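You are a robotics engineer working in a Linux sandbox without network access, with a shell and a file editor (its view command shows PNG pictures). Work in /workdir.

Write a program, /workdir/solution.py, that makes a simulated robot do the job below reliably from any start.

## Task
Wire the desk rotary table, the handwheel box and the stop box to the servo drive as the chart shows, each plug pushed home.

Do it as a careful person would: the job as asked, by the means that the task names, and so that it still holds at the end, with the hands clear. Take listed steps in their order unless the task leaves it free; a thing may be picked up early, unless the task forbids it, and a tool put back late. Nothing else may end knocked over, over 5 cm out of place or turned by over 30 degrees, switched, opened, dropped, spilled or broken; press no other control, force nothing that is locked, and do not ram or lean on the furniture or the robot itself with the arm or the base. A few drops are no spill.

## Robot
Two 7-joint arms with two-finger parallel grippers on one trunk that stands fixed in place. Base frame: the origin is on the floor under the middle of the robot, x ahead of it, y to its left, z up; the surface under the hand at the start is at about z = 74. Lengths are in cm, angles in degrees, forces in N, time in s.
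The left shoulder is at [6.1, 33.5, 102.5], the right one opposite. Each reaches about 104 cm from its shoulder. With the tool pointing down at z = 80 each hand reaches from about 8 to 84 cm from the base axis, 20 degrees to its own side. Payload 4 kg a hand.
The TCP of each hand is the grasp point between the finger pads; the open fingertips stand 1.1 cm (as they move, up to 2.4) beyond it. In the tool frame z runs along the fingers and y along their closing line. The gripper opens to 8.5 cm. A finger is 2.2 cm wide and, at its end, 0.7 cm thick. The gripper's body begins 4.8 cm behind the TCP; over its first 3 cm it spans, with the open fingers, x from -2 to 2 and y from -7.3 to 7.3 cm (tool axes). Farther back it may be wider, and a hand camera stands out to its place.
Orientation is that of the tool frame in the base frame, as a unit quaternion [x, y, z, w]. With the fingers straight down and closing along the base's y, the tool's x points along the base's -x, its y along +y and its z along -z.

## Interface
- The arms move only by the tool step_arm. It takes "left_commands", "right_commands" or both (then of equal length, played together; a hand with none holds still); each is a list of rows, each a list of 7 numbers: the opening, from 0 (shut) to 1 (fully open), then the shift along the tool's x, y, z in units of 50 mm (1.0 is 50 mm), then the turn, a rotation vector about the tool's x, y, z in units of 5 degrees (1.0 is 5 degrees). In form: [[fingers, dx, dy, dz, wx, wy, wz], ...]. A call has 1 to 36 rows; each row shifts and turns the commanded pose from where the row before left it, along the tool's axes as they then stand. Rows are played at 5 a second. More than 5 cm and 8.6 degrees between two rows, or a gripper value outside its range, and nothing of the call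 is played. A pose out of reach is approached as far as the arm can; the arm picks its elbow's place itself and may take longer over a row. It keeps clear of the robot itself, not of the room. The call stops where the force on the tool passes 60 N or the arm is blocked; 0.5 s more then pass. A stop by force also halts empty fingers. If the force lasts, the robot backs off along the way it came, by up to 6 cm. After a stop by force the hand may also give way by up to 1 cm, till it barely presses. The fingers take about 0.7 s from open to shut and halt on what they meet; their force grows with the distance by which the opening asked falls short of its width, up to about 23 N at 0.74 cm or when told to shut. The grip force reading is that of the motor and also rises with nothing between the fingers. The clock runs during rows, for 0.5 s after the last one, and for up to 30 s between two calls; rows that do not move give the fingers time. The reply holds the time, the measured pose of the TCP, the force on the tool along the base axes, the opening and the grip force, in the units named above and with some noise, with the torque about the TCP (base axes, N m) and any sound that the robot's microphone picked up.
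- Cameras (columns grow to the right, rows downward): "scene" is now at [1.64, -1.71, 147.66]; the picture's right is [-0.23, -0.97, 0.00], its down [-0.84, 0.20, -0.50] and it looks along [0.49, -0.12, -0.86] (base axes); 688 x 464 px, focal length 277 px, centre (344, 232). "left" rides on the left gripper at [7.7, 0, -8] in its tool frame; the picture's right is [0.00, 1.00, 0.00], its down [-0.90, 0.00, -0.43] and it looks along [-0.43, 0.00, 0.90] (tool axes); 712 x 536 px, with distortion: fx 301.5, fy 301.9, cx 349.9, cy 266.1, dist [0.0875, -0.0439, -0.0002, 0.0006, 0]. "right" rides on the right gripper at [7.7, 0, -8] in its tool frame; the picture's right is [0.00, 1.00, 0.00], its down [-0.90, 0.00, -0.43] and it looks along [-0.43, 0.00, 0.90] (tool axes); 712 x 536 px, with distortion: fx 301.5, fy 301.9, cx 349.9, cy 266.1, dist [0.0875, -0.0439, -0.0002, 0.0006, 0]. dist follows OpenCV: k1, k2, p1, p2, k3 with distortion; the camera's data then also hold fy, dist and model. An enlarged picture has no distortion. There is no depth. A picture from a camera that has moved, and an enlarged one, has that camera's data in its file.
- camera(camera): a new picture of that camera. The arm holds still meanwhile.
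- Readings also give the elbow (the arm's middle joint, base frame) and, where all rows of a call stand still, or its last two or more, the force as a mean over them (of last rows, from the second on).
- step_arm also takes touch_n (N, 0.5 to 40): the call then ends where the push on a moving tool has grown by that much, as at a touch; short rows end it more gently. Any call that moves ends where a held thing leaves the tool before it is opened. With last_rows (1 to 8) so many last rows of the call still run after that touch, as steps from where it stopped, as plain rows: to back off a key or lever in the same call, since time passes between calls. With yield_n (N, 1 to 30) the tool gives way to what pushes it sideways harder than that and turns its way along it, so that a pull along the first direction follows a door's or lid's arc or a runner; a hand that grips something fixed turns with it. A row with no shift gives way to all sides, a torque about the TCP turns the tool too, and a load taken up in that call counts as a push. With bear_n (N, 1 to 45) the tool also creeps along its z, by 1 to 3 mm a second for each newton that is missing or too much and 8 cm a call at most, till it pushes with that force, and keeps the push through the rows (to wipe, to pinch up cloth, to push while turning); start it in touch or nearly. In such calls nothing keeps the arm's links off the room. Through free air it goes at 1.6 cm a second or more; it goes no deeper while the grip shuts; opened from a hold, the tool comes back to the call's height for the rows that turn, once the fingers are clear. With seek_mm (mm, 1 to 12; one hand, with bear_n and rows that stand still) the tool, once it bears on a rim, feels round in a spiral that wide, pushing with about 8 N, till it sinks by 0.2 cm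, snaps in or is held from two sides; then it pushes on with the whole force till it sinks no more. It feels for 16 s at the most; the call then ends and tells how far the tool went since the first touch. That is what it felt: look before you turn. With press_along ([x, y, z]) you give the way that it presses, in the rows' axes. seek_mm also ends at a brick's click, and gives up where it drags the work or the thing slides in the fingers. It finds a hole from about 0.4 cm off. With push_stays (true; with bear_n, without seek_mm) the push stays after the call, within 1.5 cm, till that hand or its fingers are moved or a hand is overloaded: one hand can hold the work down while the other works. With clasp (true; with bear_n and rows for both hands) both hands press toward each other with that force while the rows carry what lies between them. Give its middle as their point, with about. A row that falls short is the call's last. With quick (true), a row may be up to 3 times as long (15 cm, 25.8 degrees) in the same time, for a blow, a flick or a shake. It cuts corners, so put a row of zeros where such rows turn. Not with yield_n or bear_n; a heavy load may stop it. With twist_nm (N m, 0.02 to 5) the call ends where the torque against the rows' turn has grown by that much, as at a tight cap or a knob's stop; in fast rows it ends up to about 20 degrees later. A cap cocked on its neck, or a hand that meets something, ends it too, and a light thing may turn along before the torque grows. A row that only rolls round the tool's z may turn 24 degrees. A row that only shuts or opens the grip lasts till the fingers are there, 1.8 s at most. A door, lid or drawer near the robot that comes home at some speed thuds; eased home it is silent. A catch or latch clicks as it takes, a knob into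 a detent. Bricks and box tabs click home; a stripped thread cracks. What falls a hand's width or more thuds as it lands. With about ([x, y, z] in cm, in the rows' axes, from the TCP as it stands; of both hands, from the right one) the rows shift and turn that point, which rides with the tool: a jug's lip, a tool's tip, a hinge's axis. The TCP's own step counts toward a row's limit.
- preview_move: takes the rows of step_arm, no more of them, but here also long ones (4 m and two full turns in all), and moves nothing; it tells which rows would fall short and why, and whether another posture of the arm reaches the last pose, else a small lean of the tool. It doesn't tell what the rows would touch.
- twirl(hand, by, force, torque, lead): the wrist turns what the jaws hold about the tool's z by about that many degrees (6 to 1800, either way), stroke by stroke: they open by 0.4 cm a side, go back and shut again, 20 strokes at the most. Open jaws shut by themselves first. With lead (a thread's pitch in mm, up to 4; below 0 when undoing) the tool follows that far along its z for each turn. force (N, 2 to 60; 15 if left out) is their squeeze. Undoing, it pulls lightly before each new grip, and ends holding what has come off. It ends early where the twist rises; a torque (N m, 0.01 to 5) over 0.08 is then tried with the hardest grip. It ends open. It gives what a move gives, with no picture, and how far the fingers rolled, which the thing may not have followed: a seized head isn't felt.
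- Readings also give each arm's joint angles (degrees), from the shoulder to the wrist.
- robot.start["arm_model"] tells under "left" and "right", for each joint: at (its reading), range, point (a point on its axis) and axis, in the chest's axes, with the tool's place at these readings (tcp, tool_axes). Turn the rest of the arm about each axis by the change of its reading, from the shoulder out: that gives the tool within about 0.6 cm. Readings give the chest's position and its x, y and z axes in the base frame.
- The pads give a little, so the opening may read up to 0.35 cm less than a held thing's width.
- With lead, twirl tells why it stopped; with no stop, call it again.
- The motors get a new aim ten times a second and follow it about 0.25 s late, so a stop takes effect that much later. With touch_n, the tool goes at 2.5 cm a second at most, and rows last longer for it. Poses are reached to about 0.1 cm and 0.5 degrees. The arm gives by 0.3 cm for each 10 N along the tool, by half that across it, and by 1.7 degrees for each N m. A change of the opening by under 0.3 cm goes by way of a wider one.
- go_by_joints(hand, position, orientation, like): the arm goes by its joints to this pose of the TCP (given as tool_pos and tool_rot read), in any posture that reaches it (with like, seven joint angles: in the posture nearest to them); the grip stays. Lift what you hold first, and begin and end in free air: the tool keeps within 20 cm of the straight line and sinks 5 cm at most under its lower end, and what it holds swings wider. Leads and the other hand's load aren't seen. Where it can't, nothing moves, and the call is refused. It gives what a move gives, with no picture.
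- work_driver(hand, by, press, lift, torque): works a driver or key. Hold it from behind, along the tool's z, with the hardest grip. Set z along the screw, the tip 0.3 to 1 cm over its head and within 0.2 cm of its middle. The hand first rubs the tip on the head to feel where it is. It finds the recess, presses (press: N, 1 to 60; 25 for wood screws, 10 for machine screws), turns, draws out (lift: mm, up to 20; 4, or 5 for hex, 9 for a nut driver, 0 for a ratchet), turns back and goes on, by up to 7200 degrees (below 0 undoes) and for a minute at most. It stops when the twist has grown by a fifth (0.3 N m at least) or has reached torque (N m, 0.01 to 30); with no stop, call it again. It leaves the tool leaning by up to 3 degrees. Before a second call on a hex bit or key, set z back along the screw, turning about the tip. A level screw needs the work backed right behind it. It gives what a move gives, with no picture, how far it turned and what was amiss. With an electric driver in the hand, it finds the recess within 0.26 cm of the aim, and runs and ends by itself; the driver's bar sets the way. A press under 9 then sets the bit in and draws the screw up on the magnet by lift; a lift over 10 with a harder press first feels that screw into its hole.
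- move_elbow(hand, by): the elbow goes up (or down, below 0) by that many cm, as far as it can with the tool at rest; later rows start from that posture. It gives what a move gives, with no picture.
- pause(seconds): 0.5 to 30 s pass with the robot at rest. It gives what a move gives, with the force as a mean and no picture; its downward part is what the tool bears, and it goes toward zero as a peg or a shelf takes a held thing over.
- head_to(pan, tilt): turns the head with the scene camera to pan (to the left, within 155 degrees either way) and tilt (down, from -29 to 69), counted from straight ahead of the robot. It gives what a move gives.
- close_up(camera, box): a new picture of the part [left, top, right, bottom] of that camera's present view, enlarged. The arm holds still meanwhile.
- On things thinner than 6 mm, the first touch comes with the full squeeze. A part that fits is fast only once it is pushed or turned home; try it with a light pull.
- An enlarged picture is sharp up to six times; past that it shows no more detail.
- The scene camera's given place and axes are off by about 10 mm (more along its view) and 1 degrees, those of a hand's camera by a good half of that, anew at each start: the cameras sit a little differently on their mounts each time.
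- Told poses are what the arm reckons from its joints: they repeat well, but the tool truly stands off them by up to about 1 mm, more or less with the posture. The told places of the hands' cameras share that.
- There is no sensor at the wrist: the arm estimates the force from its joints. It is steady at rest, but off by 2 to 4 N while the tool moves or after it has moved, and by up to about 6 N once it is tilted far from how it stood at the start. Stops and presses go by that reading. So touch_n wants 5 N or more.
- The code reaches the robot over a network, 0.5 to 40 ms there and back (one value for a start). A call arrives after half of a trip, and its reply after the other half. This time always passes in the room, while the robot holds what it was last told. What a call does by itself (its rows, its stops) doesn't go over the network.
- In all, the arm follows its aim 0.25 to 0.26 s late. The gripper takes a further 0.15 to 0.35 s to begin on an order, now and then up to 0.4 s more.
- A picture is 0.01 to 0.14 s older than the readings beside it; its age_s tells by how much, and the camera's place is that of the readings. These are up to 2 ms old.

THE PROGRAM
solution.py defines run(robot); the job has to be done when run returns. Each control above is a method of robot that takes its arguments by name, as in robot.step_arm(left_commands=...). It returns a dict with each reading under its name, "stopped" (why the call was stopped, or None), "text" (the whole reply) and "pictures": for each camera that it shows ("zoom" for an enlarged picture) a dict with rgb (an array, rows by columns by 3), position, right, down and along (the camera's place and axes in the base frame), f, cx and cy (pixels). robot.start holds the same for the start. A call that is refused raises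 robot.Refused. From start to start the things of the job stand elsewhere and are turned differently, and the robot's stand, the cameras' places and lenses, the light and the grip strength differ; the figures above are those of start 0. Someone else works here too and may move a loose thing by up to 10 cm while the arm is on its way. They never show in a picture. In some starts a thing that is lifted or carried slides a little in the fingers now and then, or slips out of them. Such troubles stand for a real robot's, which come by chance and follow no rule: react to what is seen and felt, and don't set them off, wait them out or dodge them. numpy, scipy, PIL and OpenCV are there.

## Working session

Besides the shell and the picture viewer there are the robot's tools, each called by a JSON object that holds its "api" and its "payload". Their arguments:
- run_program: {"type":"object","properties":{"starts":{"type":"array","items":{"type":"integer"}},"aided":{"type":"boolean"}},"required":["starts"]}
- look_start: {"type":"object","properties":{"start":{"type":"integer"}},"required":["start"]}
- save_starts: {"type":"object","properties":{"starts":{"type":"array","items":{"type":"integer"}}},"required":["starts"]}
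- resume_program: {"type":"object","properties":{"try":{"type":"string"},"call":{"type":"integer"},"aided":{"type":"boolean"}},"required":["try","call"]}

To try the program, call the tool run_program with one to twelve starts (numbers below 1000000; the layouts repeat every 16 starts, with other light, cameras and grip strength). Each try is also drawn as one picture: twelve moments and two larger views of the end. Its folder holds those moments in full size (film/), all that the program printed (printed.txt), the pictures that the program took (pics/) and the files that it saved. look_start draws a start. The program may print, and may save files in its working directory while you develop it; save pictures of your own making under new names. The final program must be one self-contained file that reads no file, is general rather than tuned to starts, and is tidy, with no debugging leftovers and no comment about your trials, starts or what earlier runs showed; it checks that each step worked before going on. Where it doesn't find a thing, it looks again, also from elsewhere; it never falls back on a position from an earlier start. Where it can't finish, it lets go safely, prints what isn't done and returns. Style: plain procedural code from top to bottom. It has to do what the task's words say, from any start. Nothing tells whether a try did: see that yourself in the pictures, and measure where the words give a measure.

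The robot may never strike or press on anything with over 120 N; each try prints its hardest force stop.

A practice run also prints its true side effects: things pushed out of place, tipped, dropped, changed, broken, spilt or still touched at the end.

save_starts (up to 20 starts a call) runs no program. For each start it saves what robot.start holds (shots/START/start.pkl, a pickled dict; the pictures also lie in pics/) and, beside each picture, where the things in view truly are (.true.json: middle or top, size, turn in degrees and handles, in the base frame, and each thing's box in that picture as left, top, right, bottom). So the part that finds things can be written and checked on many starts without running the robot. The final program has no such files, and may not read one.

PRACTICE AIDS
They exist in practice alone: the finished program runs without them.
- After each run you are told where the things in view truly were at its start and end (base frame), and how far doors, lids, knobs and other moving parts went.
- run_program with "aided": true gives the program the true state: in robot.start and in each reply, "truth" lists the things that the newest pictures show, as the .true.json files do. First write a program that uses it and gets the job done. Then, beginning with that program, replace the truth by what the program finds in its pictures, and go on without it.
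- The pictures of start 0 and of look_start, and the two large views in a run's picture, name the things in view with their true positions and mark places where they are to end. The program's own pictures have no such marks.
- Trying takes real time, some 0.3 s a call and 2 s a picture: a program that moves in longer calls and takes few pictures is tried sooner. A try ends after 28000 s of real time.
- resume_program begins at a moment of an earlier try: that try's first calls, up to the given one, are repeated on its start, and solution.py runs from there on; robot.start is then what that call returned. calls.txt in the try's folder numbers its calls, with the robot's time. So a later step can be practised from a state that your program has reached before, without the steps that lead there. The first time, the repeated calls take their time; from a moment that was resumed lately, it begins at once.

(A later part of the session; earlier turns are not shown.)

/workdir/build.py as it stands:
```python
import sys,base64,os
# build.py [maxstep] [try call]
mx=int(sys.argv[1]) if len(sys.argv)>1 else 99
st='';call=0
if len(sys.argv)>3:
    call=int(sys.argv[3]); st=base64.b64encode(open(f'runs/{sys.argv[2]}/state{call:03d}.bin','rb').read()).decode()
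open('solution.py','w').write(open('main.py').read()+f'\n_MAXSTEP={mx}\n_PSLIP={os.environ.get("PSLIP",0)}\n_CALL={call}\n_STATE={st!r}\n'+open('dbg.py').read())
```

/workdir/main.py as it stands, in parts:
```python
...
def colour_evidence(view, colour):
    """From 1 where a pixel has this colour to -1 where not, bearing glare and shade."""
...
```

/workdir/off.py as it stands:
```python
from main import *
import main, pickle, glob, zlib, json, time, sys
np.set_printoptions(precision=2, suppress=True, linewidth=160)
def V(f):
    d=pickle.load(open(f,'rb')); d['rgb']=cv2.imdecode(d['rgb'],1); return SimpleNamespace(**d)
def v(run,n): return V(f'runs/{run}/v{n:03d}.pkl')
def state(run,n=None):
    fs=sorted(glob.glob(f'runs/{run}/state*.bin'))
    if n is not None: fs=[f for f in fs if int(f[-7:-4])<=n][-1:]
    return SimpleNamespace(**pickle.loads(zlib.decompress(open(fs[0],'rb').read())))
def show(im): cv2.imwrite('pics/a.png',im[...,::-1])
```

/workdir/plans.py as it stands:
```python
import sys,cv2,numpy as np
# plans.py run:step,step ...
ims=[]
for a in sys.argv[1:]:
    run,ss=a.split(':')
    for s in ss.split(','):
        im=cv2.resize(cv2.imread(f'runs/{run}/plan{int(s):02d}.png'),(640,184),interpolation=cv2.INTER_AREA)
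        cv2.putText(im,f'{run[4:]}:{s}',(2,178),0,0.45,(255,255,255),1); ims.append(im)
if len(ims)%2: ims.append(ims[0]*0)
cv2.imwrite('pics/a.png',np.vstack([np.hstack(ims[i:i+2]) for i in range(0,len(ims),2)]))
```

{"api": "resume_program", "payload": {"try": "017_start34", "call": 128, "aided": true}}

```text
start 34: the program ran to its end; ended at 355 s after 95 calls; force stops 0; side effects: motor lead a on the floor; motor lead b on the floor; stop lead a on the floor; stop lead b on the floor; picture: runs/018_start34/film.png
truly, at the start (base frame, cm): orange lead middle [48.3, -10.9, 74.4]; orange plug middle [46.8, 11.2, 74.8], turned 96.0 degrees; orange plug middle [49.0, -33.1, 74.7], turned 2.0 degrees; green lead middle [47.2, 0.4, 74.3]; green plug middle [49.2, 22.5, 74.7], turned -5.0 degrees; green plug middle [45.4, -21.7, 74.7], turned -6.0 degrees; blue lead middle [37.4, -12.4, 74.3]; blue plug middle [38.2, 9.7, 74.7], turned -2.0 degrees; blue plug middle [37.0, -34.6, 74.7], turned -2.0 degrees; yellow lead middle [30.0, -16.2, 74.3]; yellow plug middle [29.1, 6.0, 74.7], turned 2.0 degrees; yellow plug middle [31.2, -38.4, 74.7], turned 2.0 degrees; wiring chart middle [73.6, 1.5, 91.4], turned -85.0 degrees; motor cover middle [54.0, 51.5, 75.0], turned -70.0 degrees
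truly, at the end (base frame, cm): orange lead middle [15.8, 31.5, 0.6]; green lead middle [41.0, 8.3, 76.0]; green plug middle [52.6, 13.9, 78.1], turned -171.0 degrees; green plug middle [52.7, 3.0, 78.2], turned 64.0 degrees; blue lead middle [41.0, -20.1, 76.0]; blue plug middle [52.7, -15.0, 78.1], turned -160.0 degrees; blue plug middle [52.7, -25.5, 78.2], turned -24.0 degrees; yellow plug middle [15.0, -26.9, 0.8], turned -44.0 degrees; magnet rotor middle [36.5, 55.0, 76.1], turned -90.0 degrees; new disc middle [44.5, -71.0, 76.2], turned -90.0 degrees; disc carrier middle [44.5, -71.0, 75.1], turned -90.0 degrees; cracked disc middle [34.5, -79.0, 74.8], turned -90.0 degrees; motor stator middle [47.5, 76.0, 77.6], turned -90.0 degrees; motor cover middle [54.0, 51.5, 75.0], turned -70.0 degrees
Not done: no plug is home in the device socket of the orange lead, the drive socket of the orange lead, the drive socket of the yellow lead, the device socket of the yellow lead.
```

```bash
cd /workdir; python3 sm.py 018_start34 | cut -c1-110; grep survey runs/018_start34/log.txt; python3 plans.py 018_start34:1,2
```

```text
== 018_start34

1@130 WIRE-g11 L(49,22,78)r-15p0 c11 R(46,-21,-92) c0 push+ push+
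2@174 WIRE-b1 L(36,-14,98) c1 R(45,-57,-74) c0 push+ push+
3@217
  survey g(45.6,-21.1,-92) g(49.3,22.4,78) b(45.0,-57.4,-74) b(36.1,-14.4,98)
  survey b(45.0,-57.4,-74) b(36.1,-14.4,98)
  survey
```

View /workdir/pics/a.png

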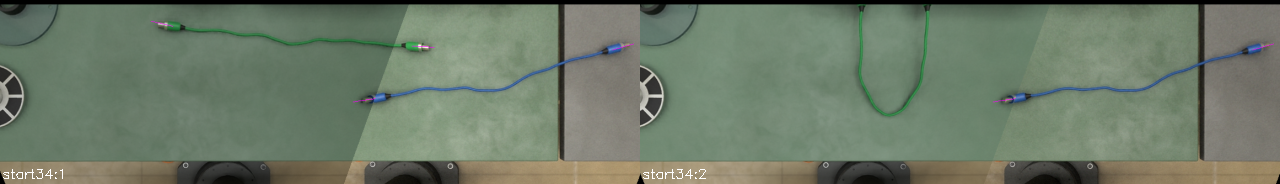

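```bash
cd /workdir; python3 - <<'E'
import ast,re
t=open('main.py').read(); m=ast.parse(t)
names=[n.name for n in m.body if isinstance(n,ast.FunctionDef)]+[n.targets[0].id for n in m.body if isinstance(n,ast.Assign)]
print('unused',[n for n in names if len(re.findall(r'\b'+n+r'\b',t))<2])
for f in m.body:
    if isinstance(f,ast.FunctionDef):
        st={n.id for n in ast.walk(f) if isinstance(n,ast.Name) and isinstance(n.ctx,ast.Store)}|{a.arg for a in f.args.args}
        ld={n.id for n in ast.walk(f) if isinstance(n,ast.Name) and isinstance(n.ctx,ast.Load)}
        if st-ld-{'_'}: print(f.name,st-ld-{'_'})
print([(i+1,len(l)) for i,l in enumerate(t.split('\n')) if len(l)>120], re.findall(r'dbg|truth|open\(|start \d',t))
E
cp main.py solution.py
```

```text
unused []
[] []
```

{"api": "run_program", "payload": {"starts": [160011,321606,483210,644808,806403,968013,112007,273602,435214,596815,758404,920005]}}

```text
start 160011: the program ran to its end; ended at 478 s after 312 calls; force stops 0; side effects: none; picture: runs/019_start160011/film.png
truly, at the start (base frame, cm): orange lead middle [43.3, -15.7, 74.3]; orange plug middle [43.1, 6.4, 74.8], turned 89.0 degrees; orange plug middle [44.5, -37.7, 74.7], turned 1.0 degrees; green lead middle [38.6, 10.4, 74.5]; green plug middle [33.6, 31.6, 74.7], turned 16.0 degrees; green plug middle [47.5, -9.6, 74.8], turned 114.0 degrees; blue lead middle [44.5, -2.3, 74.4]; blue plug middle [44.8, 19.7, 74.7], turned 1.0 degrees; blue plug middle [46.1, -24.3, 74.7], turned 7.0 degrees; yellow lead middle [28.1, -7.9, 74.3]; yellow plug middle [30.9, 14.1, 74.7], turned -8.0 degrees; yellow plug middle [25.4, -30.0, 74.7], turned -8.0 degrees; wiring chart middle [69.2, -6.3, 91.4], turned -92.0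 degrees
truly, at the end (base frame, cm): orange lead middle [37.1, 8.5, 76.4]; orange plug middle [47.7, 20.1, 78.1], turned 179.0 degrees; orange plug middle [47.7, -3.0, 78.2], turned 130.0 degrees; green lead middle [36.1, 8.9, 76.0]; green plug middle [47.7, 13.9, 78.1], turned 168.0 degrees; green plug middle [47.7, 3.0, 78.2], turned 88.0 degrees; blue lead middle [36.1, -20.1, 76.0]; blue plug middle [47.7, -15.0, 78.2], turned -133.0 degrees; blue plug middle [47.7, -25.5, 78.2], turned -74.0 degrees; yellow lead middle [37.8, -22.3, 76.6]; yellow plug middle [47.7, -9.0, 78.1], turned -176.0 degrees; yellow plug middle [47.7, -35.7, 78.1], turned 1.0 degrees; magnet rotor middle [31.5, 55.0, 76.1], turned -90.0 degrees; new disc middle [39.5, -71.0, 76.2], turned -90.0 degrees; disc carrier middle [39.5, -71.0, 75.1], turned -90.0 degrees; cracked disc middle [29.5, -79.0, 74.8], turned -90.0 degrees
All plugs are home.

start 321606: the program ran to its end; ended at 438 s after 285 calls; force stops 0; side effects: none; picture: runs/019_start321606/film.png
truly, at the start (base frame, cm): orange lead middle [43.4, -15.7, 74.3]; orange plug middle [44.5, 6.5, 74.7], turned -3.0 degrees; orange plug middle [42.5, -37.9, 74.7], turned -3.0 degrees; green lead middle [36.3, -5.5, 74.3]; green plug middle [32.9, 16.4, 74.7], turned 9.0 degrees; green plug middle [39.9, -27.2, 74.7], turned 7.0 degrees; blue lead middle [33.7, -13.3, 74.4]; blue plug middle [35.7, 8.5, 74.7], turned 7.0 degrees; blue plug middle [35.1, -34.9, 74.7], turned 17.0 degrees; yellow lead middle [26.9, -24.4, 74.3]; yellow plug middle [29.7, -2.4, 74.7], turned -8.0 degrees; yellow plug middle [24.3, -46.4, 74.7], turned -8.0 degrees; wiring chart middle [74.2, -7.7, 91.4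], turned -93.0 degrees
truly, at the end (base frame, cm): orange lead middle [37.1, 3.4, 76.5]; orange plug middle [47.7, 15.1, 78.2], turned 94.0 degrees; orange plug middle [47.7, -8.0, 78.2], turned 11.0 degrees; green lead middle [36.1, 3.3, 76.0]; green plug middle [47.7, 8.9, 78.2], turned 125.0 degrees; green plug middle [47.7, -2.0, 78.2], turned 117.0 degrees; blue lead middle [36.1, -25.1, 76.0]; blue plug middle [47.7, -20.0, 78.2], turned 148.0 degrees; blue plug middle [47.7, -30.5, 78.2], turned -20.0 degrees; yellow lead middle [37.8, -27.3, 76.7]; yellow plug middle [47.7, -14.0, 78.2], turned -147.0 degrees; yellow plug middle [47.7, -40.7, 78.2], turned 34.0 degrees; magnet rotor middle [31.5, 50.0, 76.1], turned -90.0 degrees; motor stator middle [42.5, 71.0, 77.6], turned -90.0 degrees; new disc middle [39.5, -76.0, 76.2], turned -90.0 degrees; disc carrier middle [39.5, -76.0, 75.1], turned -90.0 degrees
All plugs are home.

start 483210: the program ran to its end; ended at 454 s after 292 calls; force stops 0; side effects: none; picture: runs/019_start483210/film.png
truly, at the start (base frame, cm): orange lead middle [45.7, 3.7, 74.3]; orange plug middle [46.6, 25.8, 74.8], turned 85.0 degrees; orange plug middle [44.8, -18.5, 74.7], turned -3.0 degrees; green lead middle [47.8, 22.6, 74.3]; green plug middle [54.5, 43.8, 74.7], turned -19.0 degrees; green plug middle [41.2, 1.3, 74.7], turned -19.0 degrees; blue lead middle [35.7, 13.9, 74.3]; blue plug middle [33.5, 35.9, 74.7], turned 6.0 degrees; blue plug middle [38.2, -8.2, 74.7], turned 6.0 degrees; yellow lead middle [31.4, -3.6, 74.3]; yellow plug middle [32.3, 18.5, 74.7], turned -3.0 degrees; yellow plug middle [30.7, -25.8, 74.7], turned -3.0 degrees; wiring chart middle [75.2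, 19.2, 91.4], turned -83.0 degrees
truly, at the end (base frame, cm): orange lead middle [42.1, 23.5, 76.5]; orange plug middle [52.7, 35.1, 78.2], turned 177.0 degrees; orange plug middle [52.7, 12.0, 78.2], turned 8.0 degrees; green lead middle [41.1, 23.4, 76.0]; green plug middle [52.7, 28.9, 78.2], turned -99.0 degrees; green plug middle [52.7, 18.0, 78.2], turned 54.0 degrees; blue lead middle [41.0, -5.1, 76.0]; blue plug middle [52.7, 0.0, 78.2], turned 143.0 degrees; blue plug middle [52.7, -10.5, 78.2], turned 35.0 degrees; yellow lead middle [42.8, -7.3, 76.6]; yellow plug middle [52.7, 6.0, 78.2], turned 156.0 degrees; yellow plug middle [52.7, -20.7, 78.1], turned 21.0 degrees; cracked disc middle [34.5, -64.0, 74.8], turned -90.0 degrees; magnet rotor middle [36.5, 70.0, 76.1], turned -90.0 degrees; new disc middle [44.5, -56.0, 76.2], turned -90.0 degrees; disc carrier middle [44.5, -56.0, 75.1], turned -90.0 degrees
All plugs are home.

start 644808: the program ran to its end; ended at 427 s after 276 calls; force stops 0; side effects: none; picture: runs/019_start644808/film.png
truly, at the start (base frame, cm): orange lead middle [51.8, -4.3, 74.3]; orange plug middle [51.8, 17.9, 74.7], turned 0.0 degrees; orange plug middle [52.1, -26.5, 74.7], turned 0.0 degrees; green lead middle [40.6, 3.4, 74.6]; green plug middle [46.4, 24.4, 74.7], turned -12.0 degrees; green plug middle [40.0, -18.1, 74.7], turned 16.0 degrees; blue lead middle [44.0, -7.1, 74.3]; blue plug middle [42.1, 14.6, 74.7], turned 104.0 degrees; blue plug middle [42.0, -29.2, 74.7], turned -9.0 degrees; yellow lead middle [37.4, -11.8, 74.3]; yellow plug middle [40.2, 10.3, 74.7], turned -44.0 degrees; yellow plug middle [34.8, -33.8, 74.7], turned -8.0 degrees; wiring chart middle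 [78.0, -1.1, 91.4], turned -94.0 degrees
truly, at the end (base frame, cm): orange lead middle [47.1, 8.5, 76.5]; orange plug middle [57.7, 20.1, 78.2], turned 123.0 degrees; orange plug middle [57.7, -3.0, 78.2], turned -31.0 degrees; green lead middle [46.0, 8.4, 76.0]; green plug middle [57.7, 13.9, 78.2], turned -113.0 degrees; green plug middle [57.7, 3.0, 78.2], turned 25.0 degrees; blue lead middle [46.0, -20.2, 76.1]; blue plug middle [57.7, -15.0, 78.2], turned 101.0 degrees; blue plug middle [57.7, -25.5, 78.2], turned 55.0 degrees; yellow lead middle [48.0, -22.4, 76.0]; yellow plug middle [57.7, -9.0, 78.2], turned -74.0 degrees; yellow plug middle [57.7, -35.7, 78.2], turned 59.0 degrees; magnet rotor middle [41.5, 55.0, 76.1], turned -90.0 degrees; cracked disc middle [39.5, -79.0, 74.8], turned -90.0 degrees; new disc middle [49.5, -71.0, 76.2], turned -90.0 degrees; disc carrier middle [49.5, -71.0, 75.1], turned -90.0 degrees
All plugs are home.

start 806403: the program ran to its end; ended at 442 s after 285 calls; force stops 0; side effects: none; picture: runs/019_start806403/film.png
truly, at the start (base frame, cm): orange lead middle [44.7, -1.4, 74.6]; orange plug middle [47.5, 20.6, 74.7], turned 4.0 degrees; orange plug middle [41.5, -23.4, 74.7], turned -6.0 degrees; green lead middle [47.4, 6.4, 74.3]; green plug middle [50.5, 28.3, 74.7], turned -6.0 degrees; green plug middle [45.4, -15.5, 74.7], turned -4.0 degrees; blue lead middle [44.2, 5.6, 74.4]; blue plug middle [38.3, 27.0, 74.7], turned 15.0 degrees; blue plug middle [50.1, -15.7, 74.7], turned 14.0 degrees; yellow lead middle [29.9, -5.8, 74.3]; yellow plug middle [30.5, 16.4, 74.7], turned -2.0 degrees; yellow plug middle [29.5, -28.0, 74.7], turned -2.0 degrees; wiring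 chart middle [76.1, -4.1, 91.4], turned -88.0 degrees
truly, at the end (base frame, cm): orange lead middle [42.1, 18.5, 76.5]; orange plug middle [52.7, 30.1, 78.2], turned -113.0 degrees; orange plug middle [52.7, 7.0, 78.2], turned 95.0 degrees; green lead middle [41.0, 18.3, 76.0]; green plug middle [52.7, 23.9, 78.2], turned -147.0 degrees; green plug middle [52.7, 13.0, 78.2], turned 37.0 degrees; blue lead middle [41.1, -10.1, 76.1]; blue plug middle [52.7, -5.0, 78.2], turned -72.0 degrees; blue plug middle [52.7, -15.5, 78.2], turned 88.0 degrees; yellow lead middle [42.8, -12.3, 76.8]; yellow plug middle [52.7, 1.0, 78.2], turned 112.0 degrees; yellow plug middle [52.7, -25.7, 78.2], turned -121.0 degrees; magnet rotor middle [36.5, 65.0, 76.1], turned -90.0 degrees; cracked disc middle [34.5, -69.0, 74.8], turned -90.0 degrees; new disc middle [44.5, -61.0, 76.2], turned -90.0 degrees; disc carrier middle [44.5, -61.0, 75.1], turned -90.0 degrees
All plugs are home.

start 968013: the program ran to its end; ended at 435 s after 285 calls; force stops 0; side effects: none; picture: runs/019_start968013/film.png
truly, at the start (base frame, cm): orange lead middle [40.7, -12.1, 74.6]; orange plug middle [43.1, 9.9, 74.7], turned -4.0 degrees; orange plug middle [40.6, -34.3, 74.7], turned -176.0 degrees; green lead middle [38.3, -6.5, 74.4]; green plug middle [36.9, 14.8, 74.7], turned -13.0 degrees; green plug middle [46.1, -27.0, 74.7], turned -161.0 degrees; blue lead middle [29.6, -20.8, 74.3]; blue plug middle [30.0, 1.4, 74.7], turned -1.0 degrees; blue plug middle [29.5, -43.0, 74.7], turned -1.0 degrees; yellow lead middle [25.4, -20.1, 74.3]; yellow plug middle [26.9, 2.0, 74.7], turned -4.0 degrees; yellow plug middle [24.2, -42.3, 74.7], turned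 -4.0 degrees; wiring chart middle [70.4, -18.0, 91.4], turned -94.0 degrees
truly, at the end (base frame, cm): orange lead middle [37.1, 3.5, 76.4]; orange plug middle [47.7, 15.1, 78.2], turned -143.0 degrees; orange plug middle [47.7, -8.0, 78.2], turned 34.0 degrees; green lead middle [36.1, 3.3, 75.8]; green plug middle [47.7, 8.9, 78.2], turned -93.0 degrees; green plug middle [47.7, -2.0, 78.2], turned -88.0 degrees; blue lead middle [36.1, -25.1, 76.0]; blue plug middle [47.7, -20.0, 78.2], turned -135.0 degrees; blue plug middle [47.7, -30.5, 78.2], turned -31.0 degrees; yellow lead middle [37.8, -27.3, 76.7]; yellow plug middle [47.7, -14.0, 78.2], turned 141.0 degrees; yellow plug middle [47.7, -40.7, 78.2], turned 41.0 degrees; magnet rotor middle [31.5, 50.0, 76.1], turned -90.0 degrees; motor stator middle [42.5, 71.0, 77.6], turned -90.0 degrees; new disc middle [39.5, -76.0, 76.2], turned -90.0 degrees; disc carrier middle [39.5, -76.0, 75.1], turned -90.0 degrees
All plugs are home.

start 112007: the program ran to its end; ended at 396 s after 262 calls; force stops 0; side effects: none; picture: runs/019_start112007/film.png
truly, at the start (base frame, cm): orange lead middle [44.6, 20.8, 74.3]; orange plug middle [46.7, 42.8, 74.7], turned -5.0 degrees; orange plug middle [42.8, -1.3, 74.7], turned -5.0 degrees; green lead middle [38.6, 21.4, 74.3]; green plug middle [41.7, 43.4, 74.7], turned -8.0 degrees; green plug middle [35.8, -0.6, 74.7], turned -8.0 degrees; blue lead middle [44.9, 4.2, 74.3]; blue plug middle [43.1, 26.2, 74.8], turned 94.0 degrees; blue plug middle [45.4, -18.0, 74.7], turned 1.0 degrees; yellow lead middle [30.4, -2.0, 74.3]; yellow plug middle [25.1, 19.6, 74.7], turned 14.0 degrees; yellow plug middle [36.0, -23.5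, 74.7], turned 14.0 degrees; wiring chart middle [73.3, 9.4, 91.4], turned -95.0 degrees
truly, at the end (base frame, cm): orange lead middle [37.1, 23.5, 76.5]; orange plug middle [47.7, 35.1, 78.2], turned 164.0 degrees; orange plug middle [47.7, 12.0, 78.2], turned -79.0 degrees; green lead middle [36.1, 23.3, 76.0]; green plug middle [47.7, 28.9, 78.2], turned -155.0 degrees; green plug middle [47.7, 18.0, 78.2], turned 58.0 degrees; blue lead middle [36.0, -5.1, 76.0]; blue plug middle [47.7, 0.0, 78.2], turned -167.0 degrees; blue plug middle [47.7, -10.5, 78.2], turned -27.0 degrees; yellow lead middle [37.8, -7.3, 76.7]; yellow plug middle [47.7, 6.0, 78.2], turned 129.0 degrees; yellow plug middle [47.7, -20.7, 78.2], turned 52.0 degrees; cracked disc middle [29.5, -64.0, 74.8], turned -90.0 degrees; new disc middle [39.5, -56.0, 76.2], turned -90.0 degrees; magnet rotor middle [31.5, 70.0, 76.1], turned -90.0 degrees; disc carrier middle [39.5, -56.0, 75.1], turned -90.0 degrees
All plugs are home.

start 273602: the program ran to its end; ended at 393 s after 262 calls; force stops 0; side effects: none; picture: runs/019_start273602/film.png
truly, at the start (base frame, cm): orange lead middle [48.3, -10.9, 74.4]; orange plug middle [46.8, 11.2, 74.8], turned 96.0 degrees; orange plug middle [49.0, -33.1, 74.7], turned 2.0 degrees; green lead middle [47.2, 0.4, 74.3]; green plug middle [49.2, 22.5, 74.7], turned -5.0 degrees; green plug middle [45.4, -21.8, 74.7], turned -6.0 degrees; blue lead middle [37.4, -12.5, 74.3]; blue plug middle [38.2, 9.7, 74.7], turned -2.0 degrees; blue plug middle [37.0, -34.7, 74.7], turned -2.0 degrees; yellow lead middle [30.0, -16.2, 74.3]; yellow plug middle [29.1, 5.9, 74.7], turned 2.0 degrees; yellow plug middle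 [31.2, -38.4, 74.7], turned 2.0 degrees; wiring chart middle [73.6, 1.5, 91.4], turned -85.0 degrees
truly, at the end (base frame, cm): orange lead middle [42.1, 8.5, 76.5]; orange plug middle [52.7, 20.1, 78.2], turned -92.0 degrees; orange plug middle [52.7, -3.0, 78.2], turned 17.0 degrees; green lead middle [41.1, 8.4, 76.0]; green plug middle [52.7, 13.9, 78.2], turned -92.0 degrees; green plug middle [52.7, 3.0, 78.1], turned -6.0 degrees; blue lead middle [41.0, -20.1, 76.0]; blue plug middle [52.7, -15.0, 78.2], turned -123.0 degrees; blue plug middle [52.7, -25.5, 78.2], turned 44.0 degrees; yellow lead middle [42.8, -22.3, 76.6]; yellow plug middle [52.7, -9.0, 78.1], turned -168.0 degrees; yellow plug middle [52.7, -35.7, 78.2], turned -26.0 degrees; magnet rotor middle [36.5, 55.0, 76.1], turned -90.0 degrees; new disc middle [44.5, -71.0, 76.2], turned -90.0 degrees; disc carrier middle [44.5, -71.0, 75.1], turned -90.0 degrees; cracked disc middle [34.5, -79.0, 74.8], turned -90.0 degrees
All plugs are home.

start 435214: the program ran to its end; ended at 446 s after 285 calls; force stops 0; side effects: none; picture: runs/019_start435214/film.png
truly, at the start (base frame, cm): orange lead middle [59.6, 3.3, 74.3]; orange plug middle [59.5, 25.5, 74.7], turned 0.0 degrees; orange plug middle [60.0, -18.9, 74.7], turned 0.0 degrees; green lead middle [50.1, 9.8, 74.3]; green plug middle [50.0, 32.0, 74.7], turned 0.0 degrees; green plug middle [50.5, -12.4, 74.7], turned 0.0 degrees; blue lead middle [47.7, -5.8, 74.3]; blue plug middle [45.4, 16.3, 74.7], turned 6.0 degrees; blue plug middle [50.3, -27.9, 74.7], turned 6.0 degrees; yellow lead middle [55.7, 12.4, 74.3]; yellow plug middle [55.6, 34.6, 74.7], turned 0.0 degrees; yellow plug middle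 [56.0, -9.8, 74.7], turned 0.0 degrees
truly, at the end (base frame, cm): orange lead middle [52.1, 18.5, 76.6]; orange plug middle [62.7, 30.1, 78.2], turned 124.0 degrees; orange plug middle [62.7, 7.0, 78.2], turned 90.0 degrees; green lead middle [51.0, 18.4, 76.1]; green plug middle [62.7, 23.9, 78.2], turned -106.0 degrees; green plug middle [62.7, 13.0, 78.2], turned 89.0 degrees; blue lead middle [51.0, -10.1, 76.2]; blue plug middle [62.7, -5.0, 78.2], turned -69.0 degrees; blue plug middle [62.7, -15.5, 78.2], turned -14.0 degrees; yellow lead middle [53.0, -12.4, 76.0]; yellow plug middle [62.7, 1.0, 78.2], turned -149.0 degrees; yellow plug middle [62.7, -25.7, 78.2], turned -53.0 degrees; magnet rotor middle [46.5, 65.0, 76.1], turned -90.0 degrees; cracked disc middle [44.5, -69.0, 74.8], turned -90.0 degrees; new disc middle [54.5, -61.0, 76.2], turned -90.0 degrees; disc carrier middle [54.5, -61.0, 75.1], turned -90.0 degrees
All plugs are home.

start 596815: the program ran to its end; ended at 470 s after 288 calls; force stops 0; side effects: none; picture: runs/019_start596815/film.png
truly, at the start (base frame, cm): orange lead middle [59.1, 3.0, 74.3]; orange plug middle [57.4, 25.2, 74.7], turned 4.0 degrees; orange plug middle [61.1, -19.1, 74.7], turned 4.0 degrees; green lead middle [53.4, 10.9, 74.3]; green plug middle [49.8, 32.8, 74.7], turned 9.0 degrees; green plug middle [57.4, -11.0, 74.7], turned 9.0 degrees; blue lead middle [46.3, -5.4, 74.3]; blue plug middle [42.4, 16.5, 74.7], turned 12.0 degrees; blue plug middle [48.3, -27.5, 74.7], turned 1.0 degrees; yellow lead middle [47.9, 7.0, 74.3]; yellow plug middle [44.6, 28.9, 74.7], turned 8.0 degrees; yellow plug middle [50.9, -14.9, 74.7], turned 0.0 degrees; wiring chart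 middle [86.2, 9.7, 91.4], turned -80.0 degrees
truly, at the end (base frame, cm): orange lead middle [52.1, 23.5, 76.6]; orange plug middle [62.7, 35.1, 78.2], turned -135.0 degrees; orange plug middle [62.7, 12.0, 78.2], turned 85.0 degrees; green lead middle [51.0, 23.4, 76.1]; green plug middle [62.7, 28.9, 78.2], turned 152.0 degrees; green plug middle [62.7, 18.0, 78.2], turned 88.0 degrees; blue lead middle [51.0, -5.1, 76.1]; blue plug middle [62.7, 0.0, 78.2], turned 115.0 degrees; blue plug middle [62.7, -10.5, 78.2], turned -34.0 degrees; yellow lead middle [53.0, -7.4, 76.0]; yellow plug middle [62.7, 6.0, 78.2], turned 98.0 degrees; yellow plug middle [62.7, -20.7, 78.2], turned -34.0 degrees; cracked disc middle [44.5, -64.0, 74.8], turned -90.0 degrees; magnet rotor middle [46.5, 70.0, 76.1], turned -90.0 degrees; new disc middle [54.5, -56.0, 76.2], turned -90.0 degrees; disc carrier middle [54.5, -56.0, 75.1], turned -90.0 degrees
All plugs are home.

start 758404: the program ran to its end; ended at 439 s after 285 calls; force stops 0; side effects: none; picture: runs/019_start758404/film.png
truly, at the start (base frame, cm): orange lead middle [52.8, -8.7, 74.3]; orange plug middle [54.1, 13.2, 74.7], turned 10.0 degrees; orange plug middle [49.1, -30.5, 74.7], turned -10.0 degrees; green lead middle [51.3, 8.3, 74.3]; green plug middle [54.3, 30.3, 74.7], turned -6.0 degrees; green plug middle [46.2, -13.2, 74.7], turned -21.0 degrees; blue lead middle [42.6, -3.4, 74.3]; blue plug middle [41.4, 18.8, 74.7], turned 3.0 degrees; blue plug middle [44.1, -25.5, 74.7], turned 3.0 degrees; yellow lead middle [33.4, -6.5, 74.3]; yellow plug middle [33.3, 15.7, 74.7], turned 0.0 degrees; yellow plug middle [33.7, -28.7, 74.7], turned 0.0 degrees; wiring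 chart middle [80.4, -13.9, 91.4], turned -98.0 degrees
truly, at the end (base frame, cm): orange lead middle [47.1, 8.5, 76.5]; orange plug middle [57.7, 20.1, 78.2], turned 110.0 degrees; orange plug middle [57.7, -3.0, 78.2], turned 15.0 degrees; green lead middle [46.1, 8.4, 76.0]; green plug middle [57.7, 13.9, 78.2], turned -149.0 degrees; green plug middle [57.7, 3.0, 78.2], turned -59.0 degrees; blue lead middle [46.1, -20.2, 76.0]; blue plug middle [57.7, -15.0, 78.2], turned 96.0 degrees; blue plug middle [57.7, -25.5, 78.2], turned 79.0 degrees; yellow lead middle [47.8, -22.3, 76.7]; yellow plug middle [57.7, -9.0, 78.2], turned -175.0 degrees; yellow plug middle [57.7, -35.7, 78.2], turned 15.0 degrees; magnet rotor middle [41.5, 55.0, 76.1], turned -90.0 degrees; cracked disc middle [39.5, -79.0, 74.8], turned -90.0 degrees; new disc middle [49.5, -71.0, 76.2], turned -90.0 degrees; disc carrier middle [49.5, -71.0, 75.1], turned -90.0 degrees
All plugs are home.

start 920005: the program ran to its end; ended at 432 s after 276 calls; force stops 0; side effects: none; picture: runs/019_start920005/film.png
truly, at the start (base frame, cm): orange lead middle [60.9, 5.1, 74.3]; orange plug middle [60.6, 27.3, 74.7], turned 1.0 degrees; orange plug middle [61.4, -17.1, 74.7], turned 1.0 degrees; green lead middle [52.9, 6.9, 74.3]; green plug middle [49.9, 28.7, 74.7], turned 10.0 degrees; green plug middle [57.0, -14.9, 74.7], turned 11.0 degrees; blue lead middle [46.7, -16.2, 74.3]; blue plug middle [46.5, 6.0, 74.7], turned 1.0 degrees; blue plug middle [47.1, -38.4, 74.7], turned 0.0 degrees; yellow lead middle [50.4, -2.8, 74.3]; yellow plug middle [48.0, 19.2, 74.7], turned 0.0 degrees; yellow plug middle [55.3, -24.3, 74.7], turned 11.0 degrees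; wiring chart middle [88.8, -12.9, 91.4], turned -93.0 degrees
truly, at the end (base frame, cm): orange lead middle [52.1, 8.4, 76.5]; orange plug middle [62.7, 20.1, 78.2], turned -94.0 degrees; orange plug middle [62.7, -3.0, 78.2], turned -91.0 degrees; green lead middle [51.0, 8.4, 76.0]; green plug middle [62.7, 13.9, 78.2], turned 117.0 degrees; green plug middle [62.7, 3.0, 78.2], turned -125.0 degrees; blue lead middle [51.0, -20.2, 76.1]; blue plug middle [62.7, -15.0, 78.2], turned 93.0 degrees; blue plug middle [62.7, -25.5, 78.2], turned 94.0 degrees; yellow lead middle [52.8, -22.4, 76.8]; yellow plug middle [62.7, -9.0, 78.2], turned 97.0 degrees; yellow plug middle [62.7, -35.7, 78.2], turned -88.0 degrees; magnet rotor middle [46.5, 55.0, 76.1], turned -90.0 degrees; cracked disc middle [44.5, -79.0, 74.8], turned -90.0 degrees; new disc middle [54.5, -71.0, 76.2], turned -90.0 degrees; disc carrier middle [54.5, -71.0, 75.1], turned -90.0 degrees
All plugs are home.
```

```bash
cd /workdir; cmp main.py solution.py && echo same; python3 -c "
import cv2
im=cv2.imread('runs/019_start160011/film.png'); k=1000/im.shape[1]; cv2.imwrite('pics/a.png',cv2.resize(im,None,fx=k,fy=k,interpolation=cv2.INTER_AREA))"
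```

```text
same
```

{"api": "run_program", "payload": {"starts": [208000,369601,531209,692812]}}

```text
start 208000: the program ran to its end; ended at 1141 s after 759 calls; force stops 0; side effects: none; picture: runs/020_start208000/film.png
truly, at the start (base frame, cm): orange lead middle [43.0, -11.6, 74.3]; orange plug middle [46.2, 10.4, 74.7], turned -9.0 degrees; orange plug middle [41.6, -33.7, 74.7], turned 1.0 degrees; green lead middle [40.3, -1.5, 74.3]; green plug middle [45.2, 20.2, 74.7], turned -13.0 degrees; green plug middle [35.7, -23.2, 74.7], turned -13.0 degrees; blue lead middle [39.1, -18.7, 74.3]; blue plug middle [39.8, 3.5, 74.7], turned 77.0 degrees; blue plug middle [38.9, -40.9, 74.7], turned 2.0 degrees; yellow lead middle [27.9, -21.8, 74.3]; yellow plug middle [29.9, 0.4, 74.7], turned -5.0 degrees; yellow plug middle [26.1, -43.9, 74.7], turned -5.0 degrees; wiring chart middle [70.5, -7.4, 91.4], turned -80.0 degrees
truly, at the end (base frame, cm): orange lead middle [37.2, 3.6, 76.1]; orange plug middle [47.7, 15.1, 78.2], turned 74.0 degrees; orange plug middle [47.7, -8.0, 78.2], turned 78.0 degrees; green lead middle [34.7, 9.0, 75.2]; green plug middle [37.8, 28.0, 74.7], turned 157.0 degrees; green plug middle [47.7, -2.0, 78.2], turned -3.0 degrees; blue lead middle [36.0, -25.1, 76.2]; blue plug middle [47.7, -20.0, 78.2], turned -66.0 degrees; blue plug middle [47.7, -30.5, 78.2], turned 76.0 degrees; yellow lead middle [38.0, -27.3, 76.1]; yellow plug middle [47.7, -14.0, 78.2], turned -100.0 degrees; yellow plug middle [47.7, -40.7, 78.2], turned 106.0 degrees; magnet rotor middle [31.5, 50.0, 76.1], turned -90.0 degrees; motor stator middle [42.5, 71.0, 77.6], turned -90.0 degrees; new disc middle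 [39.5, -76.0, 76.2], turned -90.0 degrees; disc carrier middle [39.5, -76.0, 75.1], turned -90.0 degrees
Not done: no plug is home in the device socket of the green lead.

start 369601: the program ran to its end; ended at 406 s after 262 calls; force stops 0; side effects: none; picture: runs/020_start369601/film.png
truly, at the start (base frame, cm): orange lead middle [60.0, 14.1, 74.3]; orange plug middle [61.8, 36.2, 74.7], turned -5.0 degrees; orange plug middle [58.6, -8.1, 74.7], turned -5.0 degrees; green lead middle [53.0, 14.3, 74.3]; green plug middle [53.5, 36.5, 74.7], turned -2.0 degrees; green plug middle [53.7, -7.9, 74.7], turned 4.0 degrees; blue lead middle [49.3, -11.0, 74.3]; blue plug middle [46.3, 11.0, 74.7], turned 8.0 degrees; blue plug middle [52.6, -32.9, 74.7], turned 8.0 degrees; yellow lead middle [50.2, 1.7, 74.3]; yellow plug middle [48.4, 23.8, 74.7], turned 3.0 degrees; yellow plug middle [52.5, -20.5, 74.7], turned 5.0 degrees; wiring chart middle [83.5, -0.6, 91.4], turned -90.0 degrees
truly, at the end (base frame, cm): orange lead middle [52.1, 18.5, 76.6]; orange plug middle [62.7, 30.1, 78.2], turned -84.0 degrees; orange plug middle [62.7, 7.0, 78.2], turned -87.0 degrees; green lead middle [51.0, 18.4, 76.1]; green plug middle [62.7, 23.9, 78.2], turned -158.0 degrees; green plug middle [62.7, 13.0, 78.2], turned 87.0 degrees; blue lead middle [51.0, -10.2, 76.2]; blue plug middle [62.7, -5.0, 78.2], turned -159.0 degrees; blue plug middle [62.7, -15.5, 78.2], turned 74.0 degrees; yellow lead middle [53.0, -12.4, 76.0]; yellow plug middle [62.7, 1.0, 78.2], turned -132.0 degrees; yellow plug middle [62.7, -25.7, 78.2], turned -54.0 degrees; magnet rotor middle [46.5, 65.0, 76.1], turned -90.0 degrees; cracked disc middle [44.5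, -69.0, 74.8], turned -90.0 degrees; new disc middle [54.5, -61.0, 76.2], turned -90.0 degrees; disc carrier middle [54.5, -61.0, 75.1], turned -90.0 degrees
All plugs are home.

start 531209: the program ran to its end; ended at 412 s after 262 calls; force stops 0; side effects: none; picture: runs/020_start531209/film.png
truly, at the start (base frame, cm): orange lead middle [49.0, 4.6, 74.3]; orange plug middle [48.0, 26.7, 74.7], turned -1.0 degrees; orange plug middle [50.1, -17.5, 74.7], turned -1.0 degrees; green lead middle [45.6, -4.1, 74.5]; green plug middle [50.6, 17.5, 74.7], turned -9.0 degrees; green plug middle [40.4, -25.8, 74.7], turned 165.0 degrees; blue lead middle [34.6, 3.0, 74.3]; blue plug middle [32.9, 25.1, 74.7], turned 4.0 degrees; blue plug middle [36.6, -19.1, 74.7], turned 4.0 degrees; yellow lead middle [40.2, -16.0, 74.3]; yellow plug middle [36.4, 5.8, 74.7], turned 4.0 degrees; yellow plug middle [45.6, -37.5, 74.7], turned 13.0 degrees; wiring chart middle [76.9, 8.8, 91.4], turned -92.0 degrees
truly, at the end (base frame, cm): orange lead middle [42.2, 13.2, 76.3]; orange plug middle [52.7, 25.1, 78.2], turned -116.0 degrees; orange plug middle [52.7, 2.0, 78.2], turned -87.0 degrees; green lead middle [41.2, 13.1, 75.8]; green plug middle [52.7, 18.9, 78.2], turned -91.0 degrees; green plug middle [52.7, 8.0, 78.2], turned -89.0 degrees; blue lead middle [41.0, -15.1, 76.1]; blue plug middle [52.7, -10.0, 78.2], turned -174.0 degrees; blue plug middle [52.7, -20.5, 78.2], turned 105.0 degrees; yellow lead middle [43.0, -17.4, 76.1]; yellow plug middle [52.7, -4.0, 78.2], turned -157.0 degrees; yellow plug middle [52.7, -30.7, 78.2], turned -126.0 degrees; magnet rotor middle [36.5, 60.0, 76.1], turned -90.0 degrees; new disc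 middle [44.5, -66.0, 76.2], turned -90.0 degrees; cracked disc middle [34.5, -74.0, 74.8], turned -90.0 degrees; disc carrier middle [44.5, -66.0, 75.1], turned -90.0 degrees
All plugs are home.

start 692812: the program ran to its end; ended at 445 s after 279 calls; force stops 0; side effects: none; picture: runs/020_start692812/film.png
truly, at the start (base frame, cm): orange lead middle [49.7, -6.5, 74.3]; orange plug middle [50.0, 15.7, 74.7], turned -1.0 degrees; orange plug middle [49.7, -28.7, 74.7], turned -1.0 degrees; green lead middle [45.7, 3.4, 74.3]; green plug middle [46.2, 25.6, 74.7], turned -1.0 degrees; green plug middle [45.6, -18.8, 74.7], turned -1.0 degrees; blue lead middle [39.4, -23.2, 74.3]; blue plug middle [38.5, -1.0, 74.7], turned 2.0 degrees; blue plug middle [40.6, -45.3, 74.7], turned 2.0 degrees; yellow lead middle [31.7, -4.0, 74.3]; yellow plug middle [33.4, 18.1, 74.7], turned -5.0 degrees; yellow plug middle [30.2, -26.2, 74.7], turned -5.0 degrees
truly, at the end (base frame, cm): orange lead middle [42.1, 3.4, 76.5]; orange plug middle [52.7, 15.1, 78.2], turned -151.0 degrees; orange plug middle [52.7, -8.0, 78.2], turned -86.0 degrees; green lead middle [41.1, 3.4, 76.0]; green plug middle [52.7, 8.9, 78.2], turned 78.0 degrees; green plug middle [52.7, -2.0, 78.2], turned -157.0 degrees; blue lead middle [41.0, -25.1, 76.0]; blue plug middle [52.7, -20.0, 78.2], turned 94.0 degrees; blue plug middle [52.7, -30.5, 78.2], turned 17.0 degrees; yellow lead middle [42.8, -27.3, 76.7]; yellow plug middle [52.7, -14.0, 78.2], turned -165.0 degrees; yellow plug middle [52.7, -40.7, 78.2], turned 31.0 degrees; magnet rotor middle [36.5, 50.0, 76.1], turned -90.0 degrees; motor stator middle [47.5, 71.0, 77.6], turned -90.0 degrees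; new disc middle [44.5, -76.0, 76.2], turned -90.0 degrees; disc carrier middle [44.5, -76.0, 75.1], turned -90.0 degrees
All plugs are home.
```

View /workdir/pics/a.png

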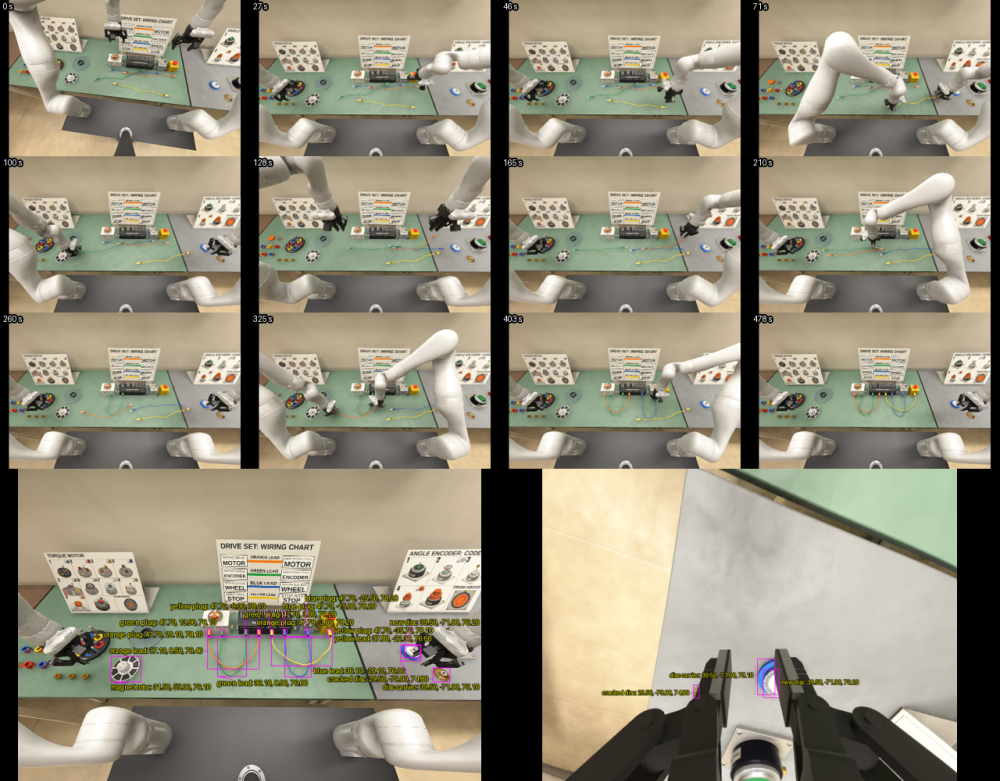

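```bash
cd /workdir; python3 build.py 7
```

```text
(no output)
```

{"api": "run_program", "payload": {"starts": [208000], "aided": true}}

```text
start 208000: the program ran to its end; ended at 326 s after 198 calls; force stops 0; side effects: none; picture: runs/021_start208000/film.png
truly, at the start (base frame, cm): orange lead middle [43.0, -11.6, 74.3]; orange plug middle [46.2, 10.4, 74.7], turned -9.0 degrees; orange plug middle [41.6, -33.7, 74.7], turned 1.0 degrees; green lead middle [40.3, -1.5, 74.3]; green plug middle [45.2, 20.2, 74.7], turned -13.0 degrees; green plug middle [35.7, -23.2, 74.7], turned -13.0 degrees; blue lead middle [39.1, -18.7, 74.3]; blue plug middle [39.8, 3.5, 74.7], turned 77.0 degrees; blue plug middle [38.9, -40.9, 74.7], turned 2.0 degrees; yellow lead middle [27.9, -21.8, 74.3]; yellow plug middle [29.9, 0.4, 74.7], turned -5.0 degrees; yellow plug middle [26.1, -43.9, 74.7], turned -5.0 degrees; wiring chart middle [70.5, -7.4, 91.4], turned -80.0 degrees
truly, at the end (base frame, cm): orange lead middle [34.4, 13.8, 74.3]; orange plug middle [39.9, 35.1, 74.7], turned -17.0 degrees; orange plug middle [31.6, -8.0, 74.7], turned -10.0 degrees; green lead middle [33.3, 9.6, 75.2]; green plug middle [33.1, 29.3, 74.7], turned 161.0 degrees; green plug middle [47.7, -2.0, 78.2], turned -163.0 degrees; blue lead middle [31.0, -40.1, 74.3]; blue plug middle [31.7, -18.2, 74.7], turned -2.0 degrees; blue plug middle [33.0, -62.0, 74.7], turned 4.0 degrees; yellow lead middle [26.7, -35.8, 74.3]; yellow plug middle [27.4, -13.7, 74.7], turned 0.0 degrees; yellow plug middle [27.5, -57.7, 74.7], turned 1.0 degrees; magnet rotor middle [31.5, 50.0, 76.1], turned -90.0 degrees; motor stator middle [42.5, 71.0, 77.6],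 turned -90.0 degrees; new disc middle [39.5, -76.0, 76.2], turned -90.0 degrees; disc carrier middle [39.5, -76.0, 75.1], turned -90.0 degrees
cut
```

```bash
cd /workdir; cp main.py solution.py; python3 sm.py 021_start208000 | cut -c1-130; grep -E "^   fit|^  hold|^drive" runs/021_start208000/log.txt | cut -c1-130
```

```text
== 021_start208000
 <unwind>
1@32 MOVE-y22 R(26,-44,-90)r-5p0 c4 L(30,0,84) c1 lay(27,-58) lay(27,-14)
2@55 MOVE-b25 L(40,3,86) c10 R(39,-41,-86) c0 lay(32,-19) lay(33,-62)
3@78 MOVE-g26 L(45,20,74)r-15p0 c11 R(36,-23,-102) c0 lay(37,40) lay(26,-2)
4@101 MOVE-o29 L(46,10,78)r-25p0 c18 R(42,-34,-86) c0 lay(40,35) lay(32,-8)
5@124 WIRE-g1 R(26,-2,-100) c1 L(37,40,72) c0 push+ NOHOLD FAIL lay(33,29) gapinfs
6@160 WIRE-g25 L(33,29,64) c0 NOHOLD FAIL lay(33,29) gapinfs
7@179 WIRE-g50 L(33,29,64) c0 NOHOLD FAIL lay(33,29) gapinfs
8@198
drive True [49.25 -10.88 74.00] 0.00 29.50 [-0.10 -0.23]
   fit [-0.50 0.01 1.59] 0.93
  hold 145 {colour=green place=[-0.53 0.01 1.75] dip=0.00 width=1.44} true [[[-0.60 -0.08 1.72] 90]]
   fit [-0.67 -0.03 3.19] 0.55
  hold 153 None true [[[-0.78 -0.04 1.74] 90]]
   fit [-0.53 -0.03 3.65] 0.58
  hold 173 None true [[[-0.66 -0.01 1.75] 90]]
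   fit [-0.66 -0.04 3.43] 0.61
  hold 192 None true [[[-0.83 0.03 1.77] 90]]
```

```bash
cd /workdir; python3 - <<'E'
from off import *
ims=[]
for n in (145,153):
    w=v('021_start208000',n); ev=colour_evidence(w,'green')
    ims+= [w.rgb[:400,230:480], np.repeat(((ev[:400,230:480]+1)*127).astype(np.uint8)[...,None],3,2)]
show(np.hstack(ims))
E
for c in orange green blue yellow; do echo -n "$c: "; grep -h -B1 "^  hold.*$c" runs/01[2-8]*/log.txt | grep fit | awk '{print $NF}' | sort -n | head -6 | tr '\n' ' '; echo; done
```

```text
orange: 0.87 0.88 0.90 0.91 0.91 0.92 
green: 0.85 0.87 0.87 0.88 0.89 0.89 
blue: 0.91 0.91 0.92 0.92 0.92 0.92 
yellow: 0.93 0.94 0.94 0.94 0.95 0.95 
```

View /workdir/pics/a.png

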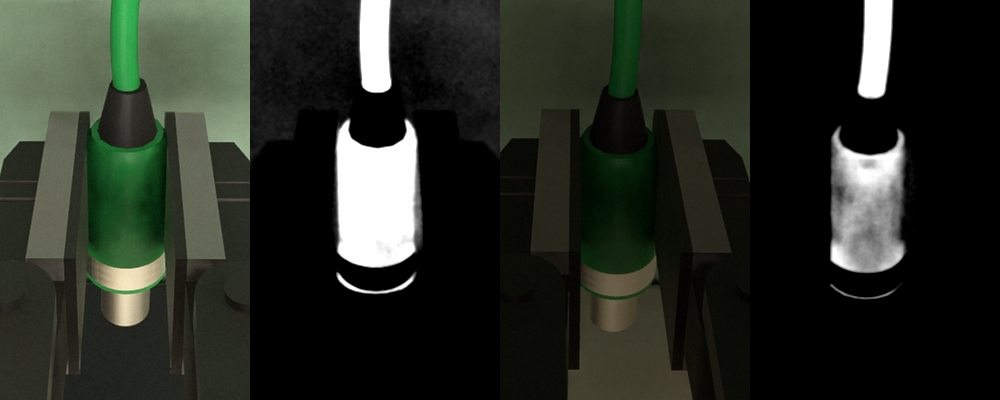

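```bash
cd /workdir; python3 - <<'E'
from off import *
import collections
for run in ['021_start208000']+[r[5:] for r in sorted(glob.glob('runs/01[45]*'))]:
    d=collections.defaultdict(list)
    for f in sorted(glob.glob(f'runs/{run}/v*.pkl')):
        w=V(f); d[w.camera[0]+('z' if w.focal[0]>330 else '')].append(np.percentile(w.rgb[::4,::4].max(2),90))
    print(run[9:],*[f'{k}{min(x):.0f}-{max(x):.0f}' for k,x in sorted(d.items())])
E
```

```text
208000 l87-118 lz70-77 r204-232 rz178-178 sz172-240
26 l163-239 lz149-166 r179-235 rz162-177 sz165-240
34 l142-174 lz112-123 r167-212 rz141-146 s217-223 sz163-237
38 l180-236 lz162-172 r192-253 rz165-183 s200-205 sz138-218
39 l196-255 lz178-188 r185-217 rz150-172 s238-247 sz171-253
40 l181-246 lz153-172 r150-251 rz140-159 s208-212 sz157-222
43 l172-241 lz150-163 r178-251 rz136-166 s185-189 sz142-195
48 l209-255 lz192-201 r199-255 rz167-187 sz164-235
49 l174-254 lz151-162 r158-222 rz140-166 s173-175 sz128-189
51 l169-255 lz164-172 r176-231 rz154-178 s211-216 sz169-226
57 l162-253 lz140-163 r181-234 rz164-179 sz152-237
60 l184-254 lz153-174 r178-227 rz140-159 s215-218 sz156-231
61 l191-238 lz175-192 r182-244 rz158-174 s237-244 sz175-253
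```

{"api": "save_starts", "payload": {"starts": [208000,1600,3200,4800,6400,8000,9600,11200,12800,14400,16000,17600,19200,20800,22400,24000,25600,27200,28800,30400]}}

```text
shots/208000: start.pkl, pics/000_scene.true.json, pics/000_right.true.json, pics/000_left.true.json
shots/1600: start.pkl, pics/000_scene.true.json, pics/000_right.true.json, pics/000_left.true.json
shots/3200: start.pkl, pics/000_scene.true.json, pics/000_right.true.json, pics/000_left.true.json
shots/4800: start.pkl, pics/000_scene.true.json, pics/000_right.true.json, pics/000_left.true.json
shots/6400: start.pkl, pics/000_scene.true.json, pics/000_right.true.json, pics/000_left.true.json
shots/8000: start.pkl, pics/000_scene.true.json, pics/000_right.true.json, pics/000_left.true.json
shots/9600: start.pkl, pics/000_scene.true.json, pics/000_right.true.json, pics/000_left.true.json
shots/11200: start.pkl, pics/000_scene.true.json, pics/000_right.true.json, pics/000_left.true.json
shots/12800: start.pkl, pics/000_scene.true.json, pics/000_right.true.json, pics/000_left.true.json
shots/14400: start.pkl, pics/000_scene.true.json, pics/000_right.true.json, pics/000_left.true.json
shots/16000: start.pkl, pics/000_scene.true.json, pics/000_right.true.json, pics/000_left.true.json
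shots/17600: start.pkl, pics/000_scene.true.json, pics/000_right.true.json, pics/000_left.true.json
shots/19200: start.pkl, pics/000_scene.true.json, pics/000_right.true.json, pics/000_left.true.json
shots/20800: start.pkl, pics/000_scene.true.json, pics/000_right.true.json, pics/000_left.true.json
shots/22400: start.pkl, pics/000_scene.true.json, pics/000_right.true.json, pics/000_left.true.json
shots/24000: start.pkl, pics/000_scene.true.json, pics/000_right.true.json, pics/000_left.true.json
shots/25600: start.pkl, pics/000_scene.true.json, pics/000_right.true.json, pics/000_left.true.json
shots/27200: start.pkl, pics/000_scene.true.json, pics/000_right.true.json, pics/000_left.true.json
shots/28800: start.pkl, pics/000_scene.true.json, pics/000_right.true.json, pics/000_left.true.json
shots/30400: start.pkl, pics/000_scene.true.json, pics/000_right.true.json, pics/000_left.true.json
```

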